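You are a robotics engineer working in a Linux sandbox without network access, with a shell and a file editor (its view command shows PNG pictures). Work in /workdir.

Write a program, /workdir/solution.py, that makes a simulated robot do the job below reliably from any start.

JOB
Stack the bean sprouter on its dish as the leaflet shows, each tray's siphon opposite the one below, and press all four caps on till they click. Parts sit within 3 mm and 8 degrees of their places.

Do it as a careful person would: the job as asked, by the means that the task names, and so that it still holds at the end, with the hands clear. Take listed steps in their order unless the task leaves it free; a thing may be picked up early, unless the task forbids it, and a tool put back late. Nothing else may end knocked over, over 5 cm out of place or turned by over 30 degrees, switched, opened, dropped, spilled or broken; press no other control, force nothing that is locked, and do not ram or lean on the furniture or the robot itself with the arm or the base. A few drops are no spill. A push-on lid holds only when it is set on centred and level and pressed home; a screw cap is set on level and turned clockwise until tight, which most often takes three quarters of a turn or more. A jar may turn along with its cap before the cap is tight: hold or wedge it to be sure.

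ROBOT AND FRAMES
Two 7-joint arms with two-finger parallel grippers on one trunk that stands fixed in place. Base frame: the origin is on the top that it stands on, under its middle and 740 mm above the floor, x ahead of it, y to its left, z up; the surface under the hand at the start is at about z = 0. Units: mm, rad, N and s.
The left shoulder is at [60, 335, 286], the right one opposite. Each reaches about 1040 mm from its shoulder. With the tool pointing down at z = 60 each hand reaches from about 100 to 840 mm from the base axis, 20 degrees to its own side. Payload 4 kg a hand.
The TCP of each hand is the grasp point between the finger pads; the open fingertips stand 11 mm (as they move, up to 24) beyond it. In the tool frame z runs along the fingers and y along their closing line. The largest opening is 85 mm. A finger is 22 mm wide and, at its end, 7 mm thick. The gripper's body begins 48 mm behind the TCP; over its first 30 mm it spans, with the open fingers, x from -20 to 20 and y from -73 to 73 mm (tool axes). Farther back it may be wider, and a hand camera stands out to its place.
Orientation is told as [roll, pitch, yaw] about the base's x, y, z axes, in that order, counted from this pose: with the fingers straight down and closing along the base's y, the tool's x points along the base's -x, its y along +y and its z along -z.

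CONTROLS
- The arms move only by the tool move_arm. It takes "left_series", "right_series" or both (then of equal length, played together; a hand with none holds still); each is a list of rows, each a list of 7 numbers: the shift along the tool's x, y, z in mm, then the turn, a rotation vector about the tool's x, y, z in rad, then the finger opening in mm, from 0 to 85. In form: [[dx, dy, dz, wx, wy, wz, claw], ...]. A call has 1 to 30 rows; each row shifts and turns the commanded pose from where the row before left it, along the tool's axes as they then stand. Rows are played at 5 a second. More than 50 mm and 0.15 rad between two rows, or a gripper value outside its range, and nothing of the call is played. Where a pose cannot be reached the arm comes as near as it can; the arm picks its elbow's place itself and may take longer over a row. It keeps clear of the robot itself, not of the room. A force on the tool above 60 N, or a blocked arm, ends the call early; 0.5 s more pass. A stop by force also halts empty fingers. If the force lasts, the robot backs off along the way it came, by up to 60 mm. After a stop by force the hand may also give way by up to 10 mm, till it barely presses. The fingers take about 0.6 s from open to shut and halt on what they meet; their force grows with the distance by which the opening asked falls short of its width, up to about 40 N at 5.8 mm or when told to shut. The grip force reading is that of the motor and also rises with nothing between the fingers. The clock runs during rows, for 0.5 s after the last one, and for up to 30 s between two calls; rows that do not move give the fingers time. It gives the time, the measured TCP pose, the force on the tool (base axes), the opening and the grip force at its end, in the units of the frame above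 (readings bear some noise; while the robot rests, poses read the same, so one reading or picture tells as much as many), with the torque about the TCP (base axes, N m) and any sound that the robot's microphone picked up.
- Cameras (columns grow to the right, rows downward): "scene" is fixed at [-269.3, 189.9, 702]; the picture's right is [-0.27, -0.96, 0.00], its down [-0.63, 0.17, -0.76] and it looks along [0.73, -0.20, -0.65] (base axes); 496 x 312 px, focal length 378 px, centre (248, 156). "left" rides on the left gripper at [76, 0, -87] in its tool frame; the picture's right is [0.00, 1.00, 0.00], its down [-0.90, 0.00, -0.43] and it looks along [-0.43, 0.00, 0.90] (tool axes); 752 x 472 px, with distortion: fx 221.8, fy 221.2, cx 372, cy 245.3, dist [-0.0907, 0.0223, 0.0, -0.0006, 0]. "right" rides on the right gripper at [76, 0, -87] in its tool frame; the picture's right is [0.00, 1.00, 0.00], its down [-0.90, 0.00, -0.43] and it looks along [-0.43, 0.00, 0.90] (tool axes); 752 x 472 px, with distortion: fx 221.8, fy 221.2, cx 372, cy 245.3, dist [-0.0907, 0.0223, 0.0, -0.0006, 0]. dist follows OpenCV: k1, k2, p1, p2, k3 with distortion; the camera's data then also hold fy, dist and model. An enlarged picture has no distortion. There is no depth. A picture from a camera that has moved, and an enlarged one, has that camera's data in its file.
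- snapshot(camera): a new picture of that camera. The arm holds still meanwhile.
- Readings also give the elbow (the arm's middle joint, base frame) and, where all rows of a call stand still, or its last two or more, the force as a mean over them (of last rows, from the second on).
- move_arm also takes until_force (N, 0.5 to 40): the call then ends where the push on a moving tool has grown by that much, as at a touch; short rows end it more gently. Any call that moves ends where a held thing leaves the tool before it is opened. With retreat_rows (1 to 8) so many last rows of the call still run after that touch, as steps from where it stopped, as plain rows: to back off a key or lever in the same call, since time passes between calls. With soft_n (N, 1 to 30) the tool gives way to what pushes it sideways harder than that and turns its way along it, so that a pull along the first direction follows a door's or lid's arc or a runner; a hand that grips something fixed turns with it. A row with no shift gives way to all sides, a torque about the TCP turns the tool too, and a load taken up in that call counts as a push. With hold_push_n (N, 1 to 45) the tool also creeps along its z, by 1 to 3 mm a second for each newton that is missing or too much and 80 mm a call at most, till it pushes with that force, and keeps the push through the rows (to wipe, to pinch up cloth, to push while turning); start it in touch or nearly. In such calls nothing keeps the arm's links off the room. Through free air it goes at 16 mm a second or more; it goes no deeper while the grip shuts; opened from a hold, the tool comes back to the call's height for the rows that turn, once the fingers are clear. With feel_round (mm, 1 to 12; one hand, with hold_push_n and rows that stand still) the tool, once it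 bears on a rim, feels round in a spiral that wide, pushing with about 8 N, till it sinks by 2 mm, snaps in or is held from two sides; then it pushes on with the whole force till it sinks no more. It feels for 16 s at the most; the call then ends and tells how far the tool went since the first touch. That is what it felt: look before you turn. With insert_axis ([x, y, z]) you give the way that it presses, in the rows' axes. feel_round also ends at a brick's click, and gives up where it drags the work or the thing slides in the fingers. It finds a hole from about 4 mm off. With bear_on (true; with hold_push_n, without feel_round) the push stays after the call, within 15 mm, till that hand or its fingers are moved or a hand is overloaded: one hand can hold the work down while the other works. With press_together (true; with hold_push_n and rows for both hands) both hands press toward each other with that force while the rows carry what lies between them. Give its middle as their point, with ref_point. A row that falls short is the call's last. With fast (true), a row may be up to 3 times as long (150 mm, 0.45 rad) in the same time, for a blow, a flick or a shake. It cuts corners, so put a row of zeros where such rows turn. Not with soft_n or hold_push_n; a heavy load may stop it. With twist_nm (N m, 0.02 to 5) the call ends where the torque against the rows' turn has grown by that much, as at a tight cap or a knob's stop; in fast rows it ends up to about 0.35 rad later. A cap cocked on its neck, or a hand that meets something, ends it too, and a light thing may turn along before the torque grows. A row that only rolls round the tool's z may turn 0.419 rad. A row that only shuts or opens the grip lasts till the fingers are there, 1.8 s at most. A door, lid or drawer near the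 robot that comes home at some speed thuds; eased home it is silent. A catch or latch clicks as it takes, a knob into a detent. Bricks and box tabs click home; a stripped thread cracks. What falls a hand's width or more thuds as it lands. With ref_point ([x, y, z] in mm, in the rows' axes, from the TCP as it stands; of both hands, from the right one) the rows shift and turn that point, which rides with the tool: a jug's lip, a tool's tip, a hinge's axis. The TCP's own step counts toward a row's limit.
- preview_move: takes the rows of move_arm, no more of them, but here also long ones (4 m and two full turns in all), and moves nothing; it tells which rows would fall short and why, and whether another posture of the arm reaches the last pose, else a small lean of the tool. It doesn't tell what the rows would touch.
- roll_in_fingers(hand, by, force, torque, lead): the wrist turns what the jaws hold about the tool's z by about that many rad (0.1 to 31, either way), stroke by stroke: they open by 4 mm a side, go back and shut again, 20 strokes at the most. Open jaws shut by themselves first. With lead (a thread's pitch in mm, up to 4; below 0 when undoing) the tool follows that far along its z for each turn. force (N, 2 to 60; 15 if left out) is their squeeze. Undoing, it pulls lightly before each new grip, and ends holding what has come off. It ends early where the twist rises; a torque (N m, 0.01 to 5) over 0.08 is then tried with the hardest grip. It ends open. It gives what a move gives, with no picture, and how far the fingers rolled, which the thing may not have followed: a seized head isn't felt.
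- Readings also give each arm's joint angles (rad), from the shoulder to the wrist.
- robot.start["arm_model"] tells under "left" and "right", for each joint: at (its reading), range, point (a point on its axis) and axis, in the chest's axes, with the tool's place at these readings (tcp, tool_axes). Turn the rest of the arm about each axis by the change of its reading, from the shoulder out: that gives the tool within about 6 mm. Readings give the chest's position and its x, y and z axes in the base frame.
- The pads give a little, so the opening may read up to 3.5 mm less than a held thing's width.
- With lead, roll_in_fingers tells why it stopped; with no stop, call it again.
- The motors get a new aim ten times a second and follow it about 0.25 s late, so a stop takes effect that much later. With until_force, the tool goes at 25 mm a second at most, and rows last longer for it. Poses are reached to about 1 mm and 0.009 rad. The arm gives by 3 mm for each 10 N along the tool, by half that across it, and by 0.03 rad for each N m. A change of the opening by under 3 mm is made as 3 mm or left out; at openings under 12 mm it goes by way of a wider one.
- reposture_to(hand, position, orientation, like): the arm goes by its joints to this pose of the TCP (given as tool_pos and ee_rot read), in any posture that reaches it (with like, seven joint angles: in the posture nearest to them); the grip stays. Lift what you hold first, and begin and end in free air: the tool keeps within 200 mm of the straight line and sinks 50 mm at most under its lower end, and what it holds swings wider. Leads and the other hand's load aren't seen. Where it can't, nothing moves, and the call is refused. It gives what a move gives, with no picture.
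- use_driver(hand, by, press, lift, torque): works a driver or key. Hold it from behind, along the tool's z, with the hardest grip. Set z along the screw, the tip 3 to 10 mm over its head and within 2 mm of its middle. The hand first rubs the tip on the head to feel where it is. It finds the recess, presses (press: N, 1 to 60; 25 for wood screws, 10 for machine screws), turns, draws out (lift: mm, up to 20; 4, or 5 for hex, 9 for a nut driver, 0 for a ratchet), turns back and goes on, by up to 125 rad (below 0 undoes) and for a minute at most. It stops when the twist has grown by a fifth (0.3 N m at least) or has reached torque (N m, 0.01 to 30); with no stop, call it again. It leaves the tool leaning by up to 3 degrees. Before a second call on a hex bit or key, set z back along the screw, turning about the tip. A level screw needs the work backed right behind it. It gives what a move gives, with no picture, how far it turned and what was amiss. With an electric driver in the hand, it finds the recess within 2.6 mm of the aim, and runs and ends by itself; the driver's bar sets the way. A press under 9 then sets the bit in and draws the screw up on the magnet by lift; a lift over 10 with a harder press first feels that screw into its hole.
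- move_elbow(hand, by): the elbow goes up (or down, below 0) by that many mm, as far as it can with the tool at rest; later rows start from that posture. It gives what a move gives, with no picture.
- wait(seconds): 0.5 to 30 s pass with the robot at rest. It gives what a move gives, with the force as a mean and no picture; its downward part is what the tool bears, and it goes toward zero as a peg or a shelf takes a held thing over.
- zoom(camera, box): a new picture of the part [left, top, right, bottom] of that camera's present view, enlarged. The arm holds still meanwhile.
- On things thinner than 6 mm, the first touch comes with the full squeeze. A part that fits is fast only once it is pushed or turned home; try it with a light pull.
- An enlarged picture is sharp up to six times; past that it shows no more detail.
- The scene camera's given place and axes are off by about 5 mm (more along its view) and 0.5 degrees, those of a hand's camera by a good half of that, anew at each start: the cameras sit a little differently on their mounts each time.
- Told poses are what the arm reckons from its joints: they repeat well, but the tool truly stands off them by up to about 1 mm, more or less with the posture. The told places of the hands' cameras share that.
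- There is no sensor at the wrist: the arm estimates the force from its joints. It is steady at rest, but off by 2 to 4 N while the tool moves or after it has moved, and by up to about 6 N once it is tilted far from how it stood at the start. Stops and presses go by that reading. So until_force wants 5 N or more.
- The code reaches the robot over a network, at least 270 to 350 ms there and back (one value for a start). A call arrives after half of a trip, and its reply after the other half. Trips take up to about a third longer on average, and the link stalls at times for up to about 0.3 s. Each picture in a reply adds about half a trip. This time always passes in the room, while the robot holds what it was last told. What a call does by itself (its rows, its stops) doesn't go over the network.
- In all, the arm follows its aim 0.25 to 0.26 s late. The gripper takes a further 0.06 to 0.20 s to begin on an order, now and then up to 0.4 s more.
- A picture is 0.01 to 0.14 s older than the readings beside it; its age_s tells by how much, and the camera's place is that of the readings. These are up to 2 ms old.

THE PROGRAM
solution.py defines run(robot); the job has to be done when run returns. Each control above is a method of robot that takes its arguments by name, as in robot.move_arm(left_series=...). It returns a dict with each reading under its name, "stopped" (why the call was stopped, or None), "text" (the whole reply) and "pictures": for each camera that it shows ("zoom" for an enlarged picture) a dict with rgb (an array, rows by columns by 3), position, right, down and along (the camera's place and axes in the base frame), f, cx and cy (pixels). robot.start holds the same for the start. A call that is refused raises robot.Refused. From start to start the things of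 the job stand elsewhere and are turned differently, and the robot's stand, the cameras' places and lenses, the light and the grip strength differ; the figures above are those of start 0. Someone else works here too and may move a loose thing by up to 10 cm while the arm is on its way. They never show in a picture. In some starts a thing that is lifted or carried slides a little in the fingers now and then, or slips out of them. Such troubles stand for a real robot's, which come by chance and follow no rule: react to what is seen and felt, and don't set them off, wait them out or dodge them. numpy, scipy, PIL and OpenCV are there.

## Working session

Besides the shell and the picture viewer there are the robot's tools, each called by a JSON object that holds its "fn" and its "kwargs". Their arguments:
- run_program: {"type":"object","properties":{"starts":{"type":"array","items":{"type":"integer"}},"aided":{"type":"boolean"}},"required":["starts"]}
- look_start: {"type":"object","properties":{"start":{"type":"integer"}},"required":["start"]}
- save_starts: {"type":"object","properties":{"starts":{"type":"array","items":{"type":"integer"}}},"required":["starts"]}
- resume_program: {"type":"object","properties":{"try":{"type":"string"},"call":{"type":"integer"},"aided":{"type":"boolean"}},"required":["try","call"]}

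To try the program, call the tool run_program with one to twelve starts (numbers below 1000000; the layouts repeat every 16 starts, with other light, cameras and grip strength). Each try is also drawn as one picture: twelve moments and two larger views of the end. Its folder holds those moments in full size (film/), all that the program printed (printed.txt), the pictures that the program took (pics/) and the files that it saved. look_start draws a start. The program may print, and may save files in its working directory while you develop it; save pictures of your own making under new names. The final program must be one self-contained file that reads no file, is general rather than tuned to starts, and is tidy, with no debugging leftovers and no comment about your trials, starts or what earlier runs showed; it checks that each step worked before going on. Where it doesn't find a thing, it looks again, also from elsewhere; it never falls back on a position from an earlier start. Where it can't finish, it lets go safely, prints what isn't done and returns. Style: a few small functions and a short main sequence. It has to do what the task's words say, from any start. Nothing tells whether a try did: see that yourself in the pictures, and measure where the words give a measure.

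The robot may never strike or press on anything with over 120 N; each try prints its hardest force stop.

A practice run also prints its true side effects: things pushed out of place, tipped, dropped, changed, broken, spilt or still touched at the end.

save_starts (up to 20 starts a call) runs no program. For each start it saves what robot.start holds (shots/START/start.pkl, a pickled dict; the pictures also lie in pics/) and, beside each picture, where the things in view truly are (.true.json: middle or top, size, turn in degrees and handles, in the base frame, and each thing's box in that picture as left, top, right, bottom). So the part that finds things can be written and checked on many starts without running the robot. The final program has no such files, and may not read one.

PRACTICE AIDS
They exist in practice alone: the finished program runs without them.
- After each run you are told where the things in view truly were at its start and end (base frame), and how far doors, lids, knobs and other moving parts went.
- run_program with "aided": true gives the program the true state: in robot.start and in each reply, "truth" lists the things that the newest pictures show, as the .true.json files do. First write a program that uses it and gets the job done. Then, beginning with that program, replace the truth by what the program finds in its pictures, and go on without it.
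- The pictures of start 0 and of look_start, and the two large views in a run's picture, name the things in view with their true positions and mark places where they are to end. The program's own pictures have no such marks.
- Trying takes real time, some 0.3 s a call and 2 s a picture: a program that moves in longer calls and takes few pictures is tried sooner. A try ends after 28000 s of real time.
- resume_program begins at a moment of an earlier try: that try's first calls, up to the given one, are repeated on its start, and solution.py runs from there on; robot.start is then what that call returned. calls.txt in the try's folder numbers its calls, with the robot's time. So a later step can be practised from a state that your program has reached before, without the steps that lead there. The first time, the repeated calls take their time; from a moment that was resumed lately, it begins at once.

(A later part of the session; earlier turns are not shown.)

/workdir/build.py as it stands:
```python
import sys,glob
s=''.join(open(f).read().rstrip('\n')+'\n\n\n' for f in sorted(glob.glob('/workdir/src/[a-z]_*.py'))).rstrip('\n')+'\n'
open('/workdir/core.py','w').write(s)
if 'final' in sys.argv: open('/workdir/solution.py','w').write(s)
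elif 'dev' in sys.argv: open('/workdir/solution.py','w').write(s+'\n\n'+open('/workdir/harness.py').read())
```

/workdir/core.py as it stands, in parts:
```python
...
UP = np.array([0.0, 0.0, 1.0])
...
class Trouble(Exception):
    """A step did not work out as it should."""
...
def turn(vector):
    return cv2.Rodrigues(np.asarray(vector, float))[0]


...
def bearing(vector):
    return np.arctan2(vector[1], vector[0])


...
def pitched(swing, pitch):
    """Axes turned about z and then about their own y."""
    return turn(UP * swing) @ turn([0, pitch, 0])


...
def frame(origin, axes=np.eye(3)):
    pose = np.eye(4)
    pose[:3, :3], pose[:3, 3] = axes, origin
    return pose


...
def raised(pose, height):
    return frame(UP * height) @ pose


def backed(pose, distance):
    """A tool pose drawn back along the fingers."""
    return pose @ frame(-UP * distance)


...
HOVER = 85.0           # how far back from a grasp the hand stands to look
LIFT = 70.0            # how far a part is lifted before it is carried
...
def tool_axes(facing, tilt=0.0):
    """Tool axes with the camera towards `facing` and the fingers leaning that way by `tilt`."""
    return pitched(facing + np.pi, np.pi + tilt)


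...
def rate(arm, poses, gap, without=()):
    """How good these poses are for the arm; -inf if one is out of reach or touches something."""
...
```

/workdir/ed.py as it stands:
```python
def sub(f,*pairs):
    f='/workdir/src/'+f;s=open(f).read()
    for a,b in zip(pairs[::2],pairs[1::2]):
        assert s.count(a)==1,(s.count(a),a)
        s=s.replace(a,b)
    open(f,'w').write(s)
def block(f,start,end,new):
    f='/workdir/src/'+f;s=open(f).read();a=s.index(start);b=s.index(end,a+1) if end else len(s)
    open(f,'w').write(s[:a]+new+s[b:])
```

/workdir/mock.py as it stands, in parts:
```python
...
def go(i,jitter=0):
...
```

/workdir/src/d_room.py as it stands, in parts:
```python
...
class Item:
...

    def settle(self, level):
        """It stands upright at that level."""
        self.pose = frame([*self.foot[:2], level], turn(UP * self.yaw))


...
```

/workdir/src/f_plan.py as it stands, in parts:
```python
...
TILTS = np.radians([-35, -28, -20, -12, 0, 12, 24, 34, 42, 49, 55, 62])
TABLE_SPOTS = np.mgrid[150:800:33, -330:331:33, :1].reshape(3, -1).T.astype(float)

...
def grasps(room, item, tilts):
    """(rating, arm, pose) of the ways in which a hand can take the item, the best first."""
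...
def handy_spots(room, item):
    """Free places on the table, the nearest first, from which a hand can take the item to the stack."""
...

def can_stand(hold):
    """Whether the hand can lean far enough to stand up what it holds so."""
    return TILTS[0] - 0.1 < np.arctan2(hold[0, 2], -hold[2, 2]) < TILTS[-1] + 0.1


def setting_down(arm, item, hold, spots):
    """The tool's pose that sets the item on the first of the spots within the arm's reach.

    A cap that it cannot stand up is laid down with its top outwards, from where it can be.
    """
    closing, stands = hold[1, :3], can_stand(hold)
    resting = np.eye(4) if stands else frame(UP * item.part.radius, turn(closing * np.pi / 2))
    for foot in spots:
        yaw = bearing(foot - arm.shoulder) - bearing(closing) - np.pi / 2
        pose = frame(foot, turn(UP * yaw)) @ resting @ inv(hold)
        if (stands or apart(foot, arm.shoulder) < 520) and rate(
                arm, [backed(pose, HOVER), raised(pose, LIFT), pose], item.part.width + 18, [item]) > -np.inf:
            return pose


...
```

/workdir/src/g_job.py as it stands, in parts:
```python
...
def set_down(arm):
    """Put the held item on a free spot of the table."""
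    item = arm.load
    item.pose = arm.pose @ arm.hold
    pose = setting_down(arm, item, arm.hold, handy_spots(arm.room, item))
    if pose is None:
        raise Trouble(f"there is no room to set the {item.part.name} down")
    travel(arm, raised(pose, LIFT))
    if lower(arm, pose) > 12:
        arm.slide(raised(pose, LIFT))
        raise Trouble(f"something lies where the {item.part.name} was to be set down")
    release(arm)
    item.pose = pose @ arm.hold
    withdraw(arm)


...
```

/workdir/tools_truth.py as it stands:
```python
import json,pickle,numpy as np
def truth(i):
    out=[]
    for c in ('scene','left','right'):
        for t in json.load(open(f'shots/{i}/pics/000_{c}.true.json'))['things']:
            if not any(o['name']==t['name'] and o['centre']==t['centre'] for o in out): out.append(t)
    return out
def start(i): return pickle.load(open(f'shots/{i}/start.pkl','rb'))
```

```bash
cd /workdir && sed -i 's/turn(closing \* np.pi \/ 2)/turn(-closing * np.pi \/ 2)/' src/f_plan.py && python3 build.py dev; (python3 mock.py -t 0 1 2 3 4 5 > m1.txt &  python3 mock.py -t 6 7 8 9 10 11 > m2.txt; wait); cat m1.txt m2.txt
```

```text
layout 0 8 [511. -62.] Trouble: no hand can get at the siphon cap.
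FAIL  [(array([139.,  94.,   9.]), array([0.99, 0.1 , 0.  ])), (array([122.,   3.,  21.]), array([ 0.,  0., -1.])), (array([930., -57.,  21.]), array([ 0.,  0., -1.]))]
sim 109 cpu 5
layout 1 8 [480.  45.] [gr r 12 726,-83] [si r 0 318,63 0>0] [si r 28 315,66 0>1] [ye l 12 760,225] Trouble: there is no free way for the left arm.
Trouble: there is no free way for the left arm.
Trouble: there is no free way for the left arm.
Trouble: there is no free way for the left arm.
Trouble: there is no free way for the left arm.
Trouble: there is no free way for the left arm.
FAIL the siphon cap could not be put on [(array([ 874., -149.,   21.]), array([ 0.,  0., -1.]))]
sim 330 cpu 42
layout 2 8 [497.  67.] Trouble: no hand can get at the siphon cap.
FAIL  [(array([ 449., -148.,   21.]), array([ 0.,  0., -1.])), (array([ 402., -161.,    9.]), array([-0.81, -0.59,  0.  ])), (array([774.,  42.,  21.]), array([ 0.,  0., -1.]))]
sim 110 cpu 7
layout 3 8 [202. 146.] Trouble: no hand can get at the siphon cap.
FAIL  [(array([310.,  35.,  21.]), array([ 0.,  0., -1.])), (array([ 233., -228.,    9.]), array([0.83, 0.56, 0.  ])), (array([240., 529.,   9.]), array([-0.99,  0.13,  0.  ]))]
sim 111 cpu 3
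layout 4 8 [350.  97.] [si l 28 412,-129 0>1] [si l 28 317,497 0>1] [si r 28 241,-372 0>1] Trouble: no hand can get at the vent cap.
FAIL  [(array([224., 399.,  18.]), array([ 0.,  0., -1.]))]
sim 481 cpu 26
layout 5 8 [221.  94.] Trouble: no hand can get at the siphon cap.
FAIL  [(array([439., 187.,  21.]), array([ 0.,  0., -1.])), (array([ 356., -410.,    9.]), array([-0.22,  0.98,  0.  ])), (array([ 222., -344.,    9.]), array([-0.74,  0.67,  0.  ]))]
sim 130 cpu 5
layout 6 8 [185. -89.] Trouble: no hand can get at the siphon cap.
FAIL  [(array([ 357., -171.,    9.]), array([-0.7 ,  0.71,  0.  ])), (array([ 301., -485.,   21.]), array([ 0.,  0., -1.])), (array([107.,  72.,   9.]), array([-0.46, -0.89,  0.  ]))]
sim 120 cpu 2
layout 7 8 [451. -50.] [si r 20 101,37 0>0] [si r 28 150,33 0>1] Trouble: no hand can get at the siphon cap.
FAIL  [(array([955.,  67.,  21.]), array([ 0.,  0., -1.])), (array([-20., 104.,  21.]), array([ 0.,  0., -1.]))]
sim 253 cpu 16
layout 8 8 [421.  65.] [si l 0 506,206 0>-0] [si l 12 513,198 -0>0] [si l 12 513,198 0>0] [si l 12 513,198 0>0] [si l 12 513,198 0>-0] Trouble: the siphon cap could not be brought near.
FAIL  [(array([ 457., -337.,   21.]), array([ 0.,  0., -1.])), (array([ 356., -445.,    9.]), array([-0.92,  0.38,  0.  ])), (array([513., 198.,   9.]), array([ 0.96, -0.28, -0.  ]))]
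sim 224 cpu 27
layout 9 8 [451.  52.] [si r 0 375,-366 0>0] [si r 0 381,-330 0>0] [si r 0 381,-330 0>0] [si r 0 381,-330 0>0] [si r 0 381,-330 0>0] Trouble: the siphon cap could not be brought near.
FAIL  [(array([ 606., -379.,   21.]), array([ 0.,  0., -1.])), (array([469., 536.,  21.]), array([ 0.,  0., -1.])), (array([ 381., -330.,    9.]), array([ 1., -0.,  0.]))]
sim 232 cpu 26
layout 10 8 [449.   3.] [si l 28 285,-68 0>1] [si l 28 755,-58 0>1] Trouble: no hand can get at the siphon cap.
FAIL  [(array([887., 194.,   9.]), array([-0.38, -0.93,  0.  ]))]
sim 338 cpu 15
layout 11 8 [214. 101.] [si r 28 265,-109 0>1] [si l 0 493,377 0>0] [si l 0 480,330 0>0] [si l 0 480,330 0>0] [si l 0 480,330 0>0] [si l 0 480,330 0>0] Trouble: the siphon cap could not be brought near.
FAIL  [(array([ 525., -288.,    9.]), array([0.98, 0.18, 0.  ])), (array([480., 330.,   9.]), array([1., 0., 0.]))]
sim 339 cpu 45
```

```bash
cd /workdir && python3 - <<'E'
from ed import *
block('f_plan.py','def can_stand(hold):',None,'''def setting_down(arm, item, hold, spots, leans):
    """The tool's pose that sets the item on the first of the spots within the arm's reach, or None.

    The item leans outwards as it is let go. Where a cap is left lying, the hand must be able to
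    take it from beyond.
    """
    closing, held = hold[1, :3], np.arctan2(hold[0, 2], -hold[2, 2])
    for lean, foot in product([lean for lean in leans if -0.7 < held - lean < 1.15], spots):
        facing = bearing(foot - arm.shoulder)
        height = item.part.radius * abs(np.sin(lean)) - item.part.top * min(0, np.cos(lean))
        axes = turn(UP * (facing - np.pi / 2 - bearing(closing))) @ turn(-closing * lean)
        pose = frame(foot + UP * height, axes) @ inv(hold)
        poses = [backed(pose, HOVER), raised(pose, LIFT), pose]
        if lean > 1:
            beyond = frame(foot + UP * 25, tool_axes(facing, TILTS[0]))
            poses += [backed(beyond, HOVER), beyond]
        if rate(arm, poses, item.part.width + 18, [item]) > -np.inf:
            return pose


def detour(room, item):
    """(arm, grasp) to take the item in any way and set it down handier."""
    spots, ways = handy_spots(room, item), grasps(room, item, TILTS)
    for lean, (_, arm, pose) in product(LEANS[:1] if item.upright else LEANS, ways):
        if setting_down(arm, item, inv(pose) @ item.pose, spots, [lean]) is not None:
            return arm, pose
    raise Trouble(f"no hand can get at the {item.part.name}")
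''')
sub('f_plan.py','TABLE_SPOTS =','''LEANS = np.radians([0, 20, -20, 90, 120])      # a cap that is let go at 20 degrees rocks upright
TABLE_SPOTS =''')
sub('g_job.py','handy_spots(arm.room, item))','handy_spots(arm.room, item), LEANS[:1] if item.upright else LEANS)',
'''    item.pose = pose @ arm.hold
    withdraw''','''    item.drop(pose @ arm.hold)
    withdraw''')
sub('d_room.py','''    def settle(self, level):''','''    def drop(self, pose):
        """It is let go on the table in that pose, and comes to stand or to lie."""
        self.pose = pose
        if self.upright:
            self.settle(0.0)
        else:
            self.pose = frame([*self.foot[:2], self.part.radius], pitched(bearing(self.axis), np.pi / 2))

    def settle(self, level):''')
E
python3 build.py dev; (python3 mock.py -t 0 1 2 3 4 5 > m1.txt &  python3 mock.py -t 6 7 8 9 10 11 > m2.txt; wait); cat m1.txt m2.txt | uniq | sed 's/array//g; s/  */ /g'
```

```text
layout 0 8 [511. -62.] [si r 35 122,3 -1>0] [si r 28 216,99 0>1] [si l 28 139,94 0>1] [bl r 12 743,-136] Trouble: no hand can get at the siphon cap.
FAIL [(([930., -57., 21.]), ([ 0., 0., -1.]))]
sim 393 cpu 34
layout 1 8 [480. 45.] [gr r 12 726,-83] [si r 12 318,63 0>1] [ye l 12 760,225] Trouble: there is no free way for the left arm.
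Trouble: there is no free way for the left arm.
FAIL the siphon cap could not be put on [(([ 874., -149., 21.]), ([ 0., 0., -1.]))]
sim 295 cpu 33
layout 2 8 [497. 67.] [si r 35 449,-148 -1>0] [si r 28 447,-132 0>1] [si l 28 402,-161 0>1] Trouble: no hand can get at the siphon cap.
FAIL [(([774., 42., 21.]), ([ 0., 0., -1.]))]
sim 377 cpu 36
layout 3 8 [202. 146.] [si l 35 310,35 -1>0] [si l 28 348,0 0>1] [si l 28 233,-228 0>1] Trouble: no hand can get at the siphon cap.
FAIL [(([240., 529., 9.]), ([-0.99, 0.13, 0. ]))]
sim 393 cpu 17
layout 4 8 [350. 97.] [si l 28 412,-129 0>1] [si l 28 317,497 0>1] [si r 28 241,-372 0>1] [ve l 35 224,399 -1>0] [ve l 28 249,-66 0>1] sim 614 cpu 39
layout 5 8 [221. 94.] [si l 35 439,187 -1>0] [si l 28 447,132 0>1] [si l 0 222,-344 0>0] [si l 28 183,-132 0>1] [si l 55 356,-410 0>1] [ve l 35 254,407 -1>0] [ve l 28 447,132 0>1] sim 679 cpu 58
layout 6 8 [185. -89.] Trouble: no hand can get at the siphon cap.
FAIL [(([ 357., -171., 9.]), ([-0.7 , 0.71, 0. ])), (([ 301., -485., 21.]), ([ 0., 0., -1.])), (([107., 72., 9.]), ([-0.46, -0.89, 0. ]))]
sim 120 cpu 2
layout 7 8 [451. -50.] [si r 20 101,37 0>1] Trouble: there is no free way for the right arm.
FAIL [(([955., 67., 21.]), ([ 0., 0., -1.])), (([-20., 104., 21.]), ([ 0., 0., -1.]))]
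sim 235 cpu 16
layout 8 8 [421. 65.] [si l 12 506,206 0>1] [si r 35 457,-337 -1>0] [si l 28 447,-132 0>1] Trouble: no hand can get at the siphon cap.
FAIL [(([ 356., -445., 9.]), ([-0.92, 0.38, 0. ]))]
sim 390 cpu 38
layout 9 8 [451. 52.] [si r 0 375,-366 0>0] [si r 12 348,-198 0>1] Trouble: no hand can get at the siphon cap.
FAIL [(([ 606., -379., 21.]), ([ 0., 0., -1.])), (([469., 536., 21.]), ([ 0., 0., -1.]))]
sim 270 cpu 15
layout 10 8 [449. 3.] [si l 28 285,-68 0>1] [si l 28 755,-58 0>1] Trouble: no hand can get at the siphon cap.
FAIL [(([887., 194., 9.]), ([-0.38, -0.93, 0. ]))]
sim 338 cpu 20
layout 11 8 [214. 101.] [si r 28 265,-109 0>1] [si l 12 493,377 0>1] [si r 12 525,-288 0>1] [ve l 0 271,547 0>0] [ve l 28 381,330 0>1] sim 591 cpu 43
```

```bash
cd /workdir && python3 - <<'E'
from ed import *
sub('f_plan.py','''    for lean, foot in product([lean for lean in leans if -0.7 < held - lean < 1.15], spots):
        facing = bearing(foot - arm.shoulder)
''','''    leans = [lean for lean in leans if -0.7 < held - lean < 1.15]
    for lean, roll, foot in product(leans, [0] if item.upright else [0, 2.4, -2.4], spots):
        facing = bearing(foot - arm.shoulder) + roll
''','''        if lean > 1:
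            beyond = frame(foot + UP * 25, tool_axes(facing, TILTS[0]))
''','''        if abs(lean) > 1:
            beyond = frame(foot + UP * 25, tool_axes(bearing(axes[:, 2]), TILTS[0]))
''','[0, 20, -20, 90, 120]','[0, 20, -20, 90, 120, -90]')
E
python3 build.py dev; (python3 mock.py -t 3 6 8 > m1.txt &  python3 mock.py -t -v 1 > m2.txt; wait); cat m1.txt | uniq | sed 's/array//g; s/  */ /g'; grep -B4 -m1 "no free" m2.txt
```

```text
layout 3 8 [202. 146.] [si l 35 310,35 -1>0] [si l 28 348,0 0>1] [si l 28 233,-228 0>1] [si l 12 240,529 0>0] [si l 28 381,132 0>1] [li r 12 252,356] [ve l 28 326,520 0>1] sim 664 cpu 40
layout 6 8 [185. -89.] [si r 0 107,72 0>0] [si l 12 249,33 0>1] [si r 0 357,-171 0>0] [si l 28 348,-165 0>1] [si r 35 301,-485 -1>0] [si r 28 381,-33 0>1] [ve r 12 286,358 0>0] [ve r 28 183,132 0>1] sim 756 cpu 46
layout 8 8 [421. 65.] [si l 12 506,206 0>1] [si r 35 457,-337 -1>0] [si l 28 447,-132 0>1] [si r 0 356,-445 0>0] [si r 35 381,-330 0>1] [ve l 28 445,535 0>1] sim 636 cpu 54
    swing left [593. -83. 214.] [-0.66  1.03  0.48  0.    1.64  2.32]
    swing left [555. -29. 192.] [-0.63  0.81  0.99  0.    1.34  2.35]
    swing left [480.  45. 163.] [-0.59  0.6   1.51  0.    1.04  2.39]
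    swing left [793. 124.  74.] [-0.17  0.98  1.6   0.6  -0.45 -0.37]
Trouble: there is no free way for the left arm.
```

```bash
cd /workdir; ls; wc -l src/*; cat src/a_head.py src/b_vision.py
```

```text
build.py
core.py
dev.py
devbase.py
ed.py
harness.py
keep
kin.py
leaf.py
lg.py
m1.txt
m2.txt
mkres.py
mock.py
mont.py
offl.py
pics
probe1.py
probe2.py
runs
shots
showfit.py
solution.py
src
start0
t1.py
t10.py
t11.py
t12.py
t13.py
t14.py
t15.py
t2.py
t3.py
t4.py
t5.py
t6.py
t7.py
t8.py
t9.py
tools_truth.py
vis.py
x007.pkl
  112 src/a_head.py
  214 src/b_vision.py
  148 src/c_arm.py
  181 src/d_room.py
  169 src/e_move.py
   97 src/f_plan.py
  219 src/g_job.py
 1140 total
"""Assemble the bean sprouter: dish, three trays with siphon caps, lid and vent cap.

Lengths are in mm and angles in rad, in the robot's base frame unless told otherwise.
A pose is a 4 x 4 matrix.
"""
from collections import namedtuple
from itertools import product

import cv2
import numpy as np
from numpy.linalg import inv, norm
from scipy.ndimage import gaussian_filter1d
from scipy.optimize import least_squares
from scipy.spatial.transform import Rotation

UP = np.array([0.0, 0.0, 1.0])
ALL_ROUND = np.radians(np.arange(0, 360, 15))

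# A part's outline is a cylinder of `radius` from `low` to `high` above its foot; `top` is its
# whole height. The fingers close on `width`, with their tips `tips` above its foot.
Part = namedtuple("Part", "name colour radius low high top width tips")
DISH = Part("dish", "white", 79.0, 4.5, 35.7, 36.0, None, None)
GREEN, YELLOW, BLUE = TRAYS = [Part(f"{colour} tray", colour, 73.0, 6.6, 44.8, 45.0, 20.0, 22.0)
                               for colour in ("green", "yellow", "blue")]
LID = Part("lid", "white", 73.0, 7.0, 10.3, 38.0, 28.0, 14.0)
SIPHON_CAP = Part("siphon cap", "red", 9.0, 0.5, 19.8, 21.0, 18.0, 6.5)
VENT_CAP = Part("vent cap", "green", 15.8, 0.5, 16.7, 18.0, 32.0, 4.5)
CAPS = [SIPHON_CAP, VENT_CAP]
LEAFLET_ORDER = [GREEN, SIPHON_CAP, YELLOW, SIPHON_CAP, BLUE, SIPHON_CAP, LID, VENT_CAP]

SKIRT = 6.9            # how deep a tray or the lid nests in the part below
TRAY_FLOOR = 10.7      # where a siphon cap's foot ends up, above the tray's foot
SIPHON_OUT = 45.0      # the siphon's distance from the tray's axis
SIPHON_TOP = 24.0      # the height of the edge of its head
LID_SHOULDER = 28.0    # where the vent cap's foot ends up, above the lid's foot

# The leaflet leans back from its front edge; its coloured drawings, as (across, height).
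LEAFLET_HALF, LEAFLET_TOP, LEAFLET_DEPTH, LEAFLET_LEAN = 212.0, 267.0, 195.0, 0.535
LEAFLET_SPOTS = {
    "green": [(-50, 200), (45, 178), (15, 172), (-155, 42), (-27, 15), (126, 37), (-114, 74)],
    "yellow": [(150, 205), (-150, 92), (-120, 128), (-27, 27)],
    "blue": [(-50, 128), (52, 95), (25, 138), (-27, 42)],
    "red": [(50, 198), (50, 121), (-152, 121), (90, 231), (90, 154), (-112, 154)],
    "white": [(u, z) for u in (-190, -88, 112, 192) for z in (25, 105, 185)] + [(45, 30), (90, 255)],
}


class Trouble(Exception):
    """A step did not work out as it should."""


def best_of(rated):
    """Of (rating, thing) pairs, the thing that is rated highest; None if all are rated -inf."""
    rating, thing = max(rated, key=lambda entry: entry[0], default=(-np.inf, None))
    return thing if rating > -np.inf else None


# ---------------------------------------------------------------- geometry

def turn(vector):
    return cv2.Rodrigues(np.asarray(vector, float))[0]


def heading(angle):
    """Level unit vectors at these angles."""
    return np.stack([np.cos(angle), np.sin(angle), np.zeros_like(angle)], -1)


def bearing(vector):
    return np.arctan2(vector[1], vector[0])


def wrap(angle):
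    return (angle + np.pi) % (2 * np.pi) - np.pi


def apart(a, b):
    """Level distance."""
    return norm((a - b)[..., :2], axis=-1)


def pitched(swing, pitch):
    """Axes turned about z and then about their own y."""
    return turn(UP * swing) @ turn([0, pitch, 0])


def lean_to(axis):
    """The shortest turn that takes the vertical to `axis`."""
    normal = np.cross(UP, axis)
    return turn(normal / (norm(normal) + 1e-12) * np.arccos(np.clip(axis[2], -1, 1)))


def frame(origin, axes=np.eye(3)):
    pose = np.eye(4)
    pose[:3, :3], pose[:3, 3] = axes, origin
    return pose


def carried(pose, points):
    """Points given in the pose's own frame, in the frame that the pose is given in."""
    return points @ pose[:3, :3].T + pose[:3, 3]


def raised(pose, height):
    return frame(UP * height) @ pose


def backed(pose, distance):
    """A tool pose drawn back along the fingers."""
    return pose @ frame(-UP * distance)


# ---------------------------------------------------------------- seeing

class View:
    """A picture with its camera; `mount` corrects the camera's told place and axes."""

    def __init__(self, picture, mount=np.zeros(6)):
        self.picture = picture
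        told = np.array([picture["right"], picture["down"], picture["along"]], float)
        self.origin = picture["position"] + mount[:3] @ told
        self.axes = turn(mount[3:] / 100) @ told
        self.focal = np.array([picture["f"], picture.get("fy", picture["f"])])
        self.centre = np.array([picture["cx"], picture["cy"]])
        self.dist = picture.get("dist", np.zeros(5))
        self.size = np.array(picture["rgb"].shape[1::-1])

    def distort(self, xy):
        k1, k2, p1, p2, k3 = self.dist
        r2 = (xy ** 2).sum(-1, keepdims=True)
        return xy * (1 + r2 * (k1 + r2 * (k2 + r2 * k3)) + 2 * (xy @ [p2, p1])[..., None]) + r2 * [p2, p1]

    def project(self, points):
        local = (points - self.origin) @ self.axes.T
        xy = np.clip(local[..., :2] / np.maximum(local[..., 2:], 1e-3), -4, 4)
        return self.distort(xy) * self.focal + self.centre

    def rays(self, pixels):
        seen = xy = (pixels - self.centre) / self.focal
        for _ in range(12 if np.any(self.dist) else 0):
            xy = xy + 0.7 * (seen - self.distort(xy))
        return xy @ self.axes[:2] + self.axes[2]

    def sample(self, image, points):
        """The image's values at a 2-d array of points; nan outside of the picture."""
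        pixels = self.project(points).astype(np.float32)
        return cv2.remap(image, pixels[..., 0], pixels[..., 1], cv2.INTER_LINEAR, borderValue=np.nan)

    def amount(self, colour):
        """How much of that colour each pixel holds, from 0 to 255."""
        r, g, b = cv2.split(self.picture["rgb"].astype(np.float32))
        return np.maximum(0, {"red": r - np.maximum(g, b), "green": g - np.maximum(r, b),
                              "blue": np.minimum(b - r, 2 * (b - g)), "yellow": np.minimum(r, g) - b,
                              "white": np.minimum(np.minimum(r, g), b)}[colour])

    def purity(self, colour):
        """The same from 0 to 1, and for a true colour whatever the light."""
        light = 255 if colour == "white" else self.picture["rgb"].max(2).astype(np.float32) + 15
        return self.amount(colour) / light


def meet(origin, rays, point, normal=UP):
    """Where the rays meet the plane through `point`."""
    return origin + rays * (((point - origin) @ normal) / (rays @ normal))[:, None]


def outlines(view, colour):
    """The rays round each patch of that colour, at several thresholds."""
    purity = view.purity(colour)
    levels = {"white": np.arange(0.34, 0.97, 0.04), "red": (0.3, 0.4, 0.5)}.get(colour, (0.14, 0.22, 0.3))
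    for level in levels:
        contours, tree = cv2.findContours((purity > level).astype(np.uint8), cv2.RETR_CCOMP,
                                          cv2.CHAIN_APPROX_NONE)
        for index, contour in enumerate(contours):
            if tree[0, index, 3] < 0 and len(contour) >= (60 if colour == "white" else 8):
                rays = view.rays(cv2.convexHull(contour)[:, 0].astype(float))
                if rays[:, 2].max() < -0.3:
                    yield rays


def spot(view, part, level=0.0):
    """(misfit, foot) of all that has the part's outline, if it stands at that level."""
    around = heading(np.linspace(0, 2 * np.pi, 24, endpoint=False))
    design = np.c_[around[:, :2], np.ones(24)]
    solve, found = np.linalg.pinv(design), []
    for rays in outlines(view, part.colour):
        extent = np.minimum(*[(meet(view.origin, rays, UP * (level + z)) @ around.T).max(0)
                              for z in (part.low, part.high)])
        x, y, radius = circle = solve @ extent
        foot = np.array([x, y, level])
        pixel = norm(foot - view.origin) / view.focal[0]
        error = np.hypot(np.std(design @ circle - extent) * 2, radius + 0.4 * pixel - part.radius)
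        misfit = error / (1.3 + 0.5 * pixel + 0.025 * part.radius)
        if misfit < 1.5:
            found.append((misfit, foot))
    found.sort(key=lambda entry: entry[0])
    return [entry for index, entry in enumerate(found)
            if all(apart(entry[1], other) > part.radius for _, other in found[:index])]


def trace(view, image, part, foot, axis, reach):
    """Pixels of the part's true edge near its expected outline, and their heights on the part."""
    outward = heading(np.linspace(0, 2 * np.pi, 120, endpoint=False)) @ lean_to(axis).T
    facing = outward @ (view.origin - foot) > part.radius
    heights = np.where(facing, part.low, part.high)
    radii = part.radius + np.linspace(-reach, reach, 61)
    points = (foot + heights[:, None] * axis)[:, None] + outward[:, None] * radii[None, :, None]
    fall = np.nan_to_num(-gaussian_filter1d(view.sample(image, points), 10.5 / reach, order=1) * 30 / reach)
    rows, peak = np.arange(120), fall[:, 1:-1].argmax(1) + 1
    before, best, after = (fall[rows, peak + k] for k in (-1, 0, 1))
    offset = np.clip((before - after) / (2 * (before - 2 * best + after) - 1e-9), -1, 1) * reach / 30
    sharp = (best > max(4, 0.25 * np.percentile(best, 75))) & (best >= np.maximum(before, after))
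    return view.project(points[rows, peak] + outward * offset[:, None])[sharp], heights[sharp]


def edge_errors(view, part, foot, axis, pixels, heights):
    """How far the traced edge lies outside of the part's outline."""
    rays = view.rays(pixels)
    centres = foot + heights[:, None] * axis
    return norm(meet(view.origin, rays, centres, axis) - centres, axis=1) - part.radius


def fit(view, part, foot, axis=UP, rise=0.01, lean=0.0001, reach=7.0):
    """The part's foot and axis from its edge, and the share of the outline that bears them out.

    `rise` and `lean` tell by about how much its height and its axis may differ from those given.
    """
    image, frame = view.amount(part.colour), lean_to(axis)

    def pose(x):
        tilted = frame @ turn([x[3] / 100, x[4] / 100, 0]) @ UP
        return foot + frame @ x[:3] + (axis - tilted) * part.high, tilted

    weights = 0.2 / np.array([20, 20, rise, lean * 100, lean * 100])
    x, errors = np.zeros(5), np.zeros(0)
    for span in (reach, reach / 2, 2.0, 1.5):
        edge = trace(view, image, part, *pose(x), span)
        if len(edge[0]) < 20:
            return foot, axis, 0.0

        def residuals(x):
            errors = edge_errors(view, part, *pose(x), *edge)
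            scale = span / 7
            return np.r_[scale * np.sign(errors) * np.sqrt(np.log1p((errors / scale) ** 2)), weights * x]

        x = least_squares(residuals, x).x
        errors = edge_errors(view, part, *pose(x), *edge)
    return *pose(x), (np.abs(errors) < 0.5).sum() / 120


def fit_mount(pictures, part, foot):
    """The camera's mount from several pictures of one part's rim, and the error that remains."""
    edges = []
    for picture in pictures:
        view = View(picture)
        seen = fit(view, part, foot, rise=4.0, lean=0.02, reach=12.0)[:2]
        pixels, heights = trace(view, view.amount(part.colour), part, *seen, 1.5)
        edges.append((pixels[heights == part.high], heights[heights == part.high]))
    if len(edges) < 4 or min(len(heights) for _, heights in edges) < 25:
        return np.zeros(6), np.inf

    def errors(x):
        return [edge_errors(View(picture, x[:6]), part, foot + [*x[6:], 0], UP, *edge)
                for picture, edge in zip(pictures, edges)]

    x = least_squares(lambda x: np.concatenate([*errors(x), 0.05 * x[:6]]), np.zeros(8),
                      loss="soft_l1", f_scale=0.2).x
    return x[:6], max(np.median(np.abs(each)) for each in errors(x))


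def find_siphon(view, tray, foot, axis):
    """The head of the tray's siphon, a bright disc amid a floor without beans; None if not seen."""
    image = np.log(view.amount(tray.colour) + 10)
    frame = lean_to(axis)
    ring = heading(np.linspace(0, 2 * np.pi, 48, endpoint=False)) @ frame.T

    def scores(places):
        centres = foot + (places + SIPHON_TOP * UP) @ frame.T
        inside, outside, floor = (view.sample(image, centres[:, None] + r * ring) for r in (3.4, 4.5, 11.0))
        disc = np.sqrt(np.clip(inside - outside, 0, 0.5)).mean(1)
        return np.nan_to_num(disc), np.nan_to_num(np.abs(np.diff(floor)).mean(1), nan=1.0)

    places = SIPHON_OUT * heading(np.radians(np.arange(0, 360, 0.5)))
    disc, beans = scores(places)
    best = np.argmax(disc - 3 * beans)
    if disc[best] - 3 * beans[best] < 0.2:
        return None
    near = places[best] + np.mgrid[-1.5:1.6:0.1, -1.5:1.6:0.1, :1].reshape(3, -1).T
    weights = np.exp(60 * scores(near)[0].astype(float))
    return foot + frame @ (weights @ near / weights.sum() + SIPHON_TOP * UP)


def find_cap(view, cap, base, axis):
    foot, _, share = fit(view, cap, base)
    return frame(foot) if share > 0.4 else None


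def find_leaflet(views):
    """The middle of the leaflet's front edge, the way it leans back, and how well it matched."""
    cell = 10.0
    grid = np.stack(np.meshgrid(np.arange(-100, 1200, cell), np.arange(-750, 750, cell), [0.0],
                                indexing="ij"), -1)[:, :, 0]
    layers = []
    for colour, spots in LEAFLET_SPOTS.items():
        dull, full = (0.45, 0.75) if colour == "white" else (0.08, 0.25)
        images = [np.where(view.picture["rgb"].max(2) < 60, np.nan,
                           np.clip((view.purity(colour) - dull) / (full - dull), 0, 1)).astype(np.float32)
                  for view in views]
        for across, height in spots:
            seen = np.array([view.sample(image, grid + UP * height) for view, image in zip(views, images)])
            layer = np.nansum(seen, 0) / (np.isfinite(seen).sum(0) + 0.5)
            layers.append((across, height, np.pad(layer * (0.4 if colour == "white" else 1), 30)))
    best = (0.0, None, None)
    for angle in np.radians(np.arange(0, 360, 2.0)):
        score = np.zeros(grid.shape[:2])
        for across, height, layer in layers:
            place = heading(angle) * height * LEAFLET_LEAN + heading(angle - np.pi / 2) * across
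            i, j = np.round(place[:2] / cell).astype(int) + 30
            score += layer[i:i + score.shape[0], j:j + score.shape[1]]
        if score.max() > best[0]:
            best = score.max(), grid[np.unravel_index(score.argmax(), score.shape)], angle
    return best[1], best[2], best[0] / len(layers)
```

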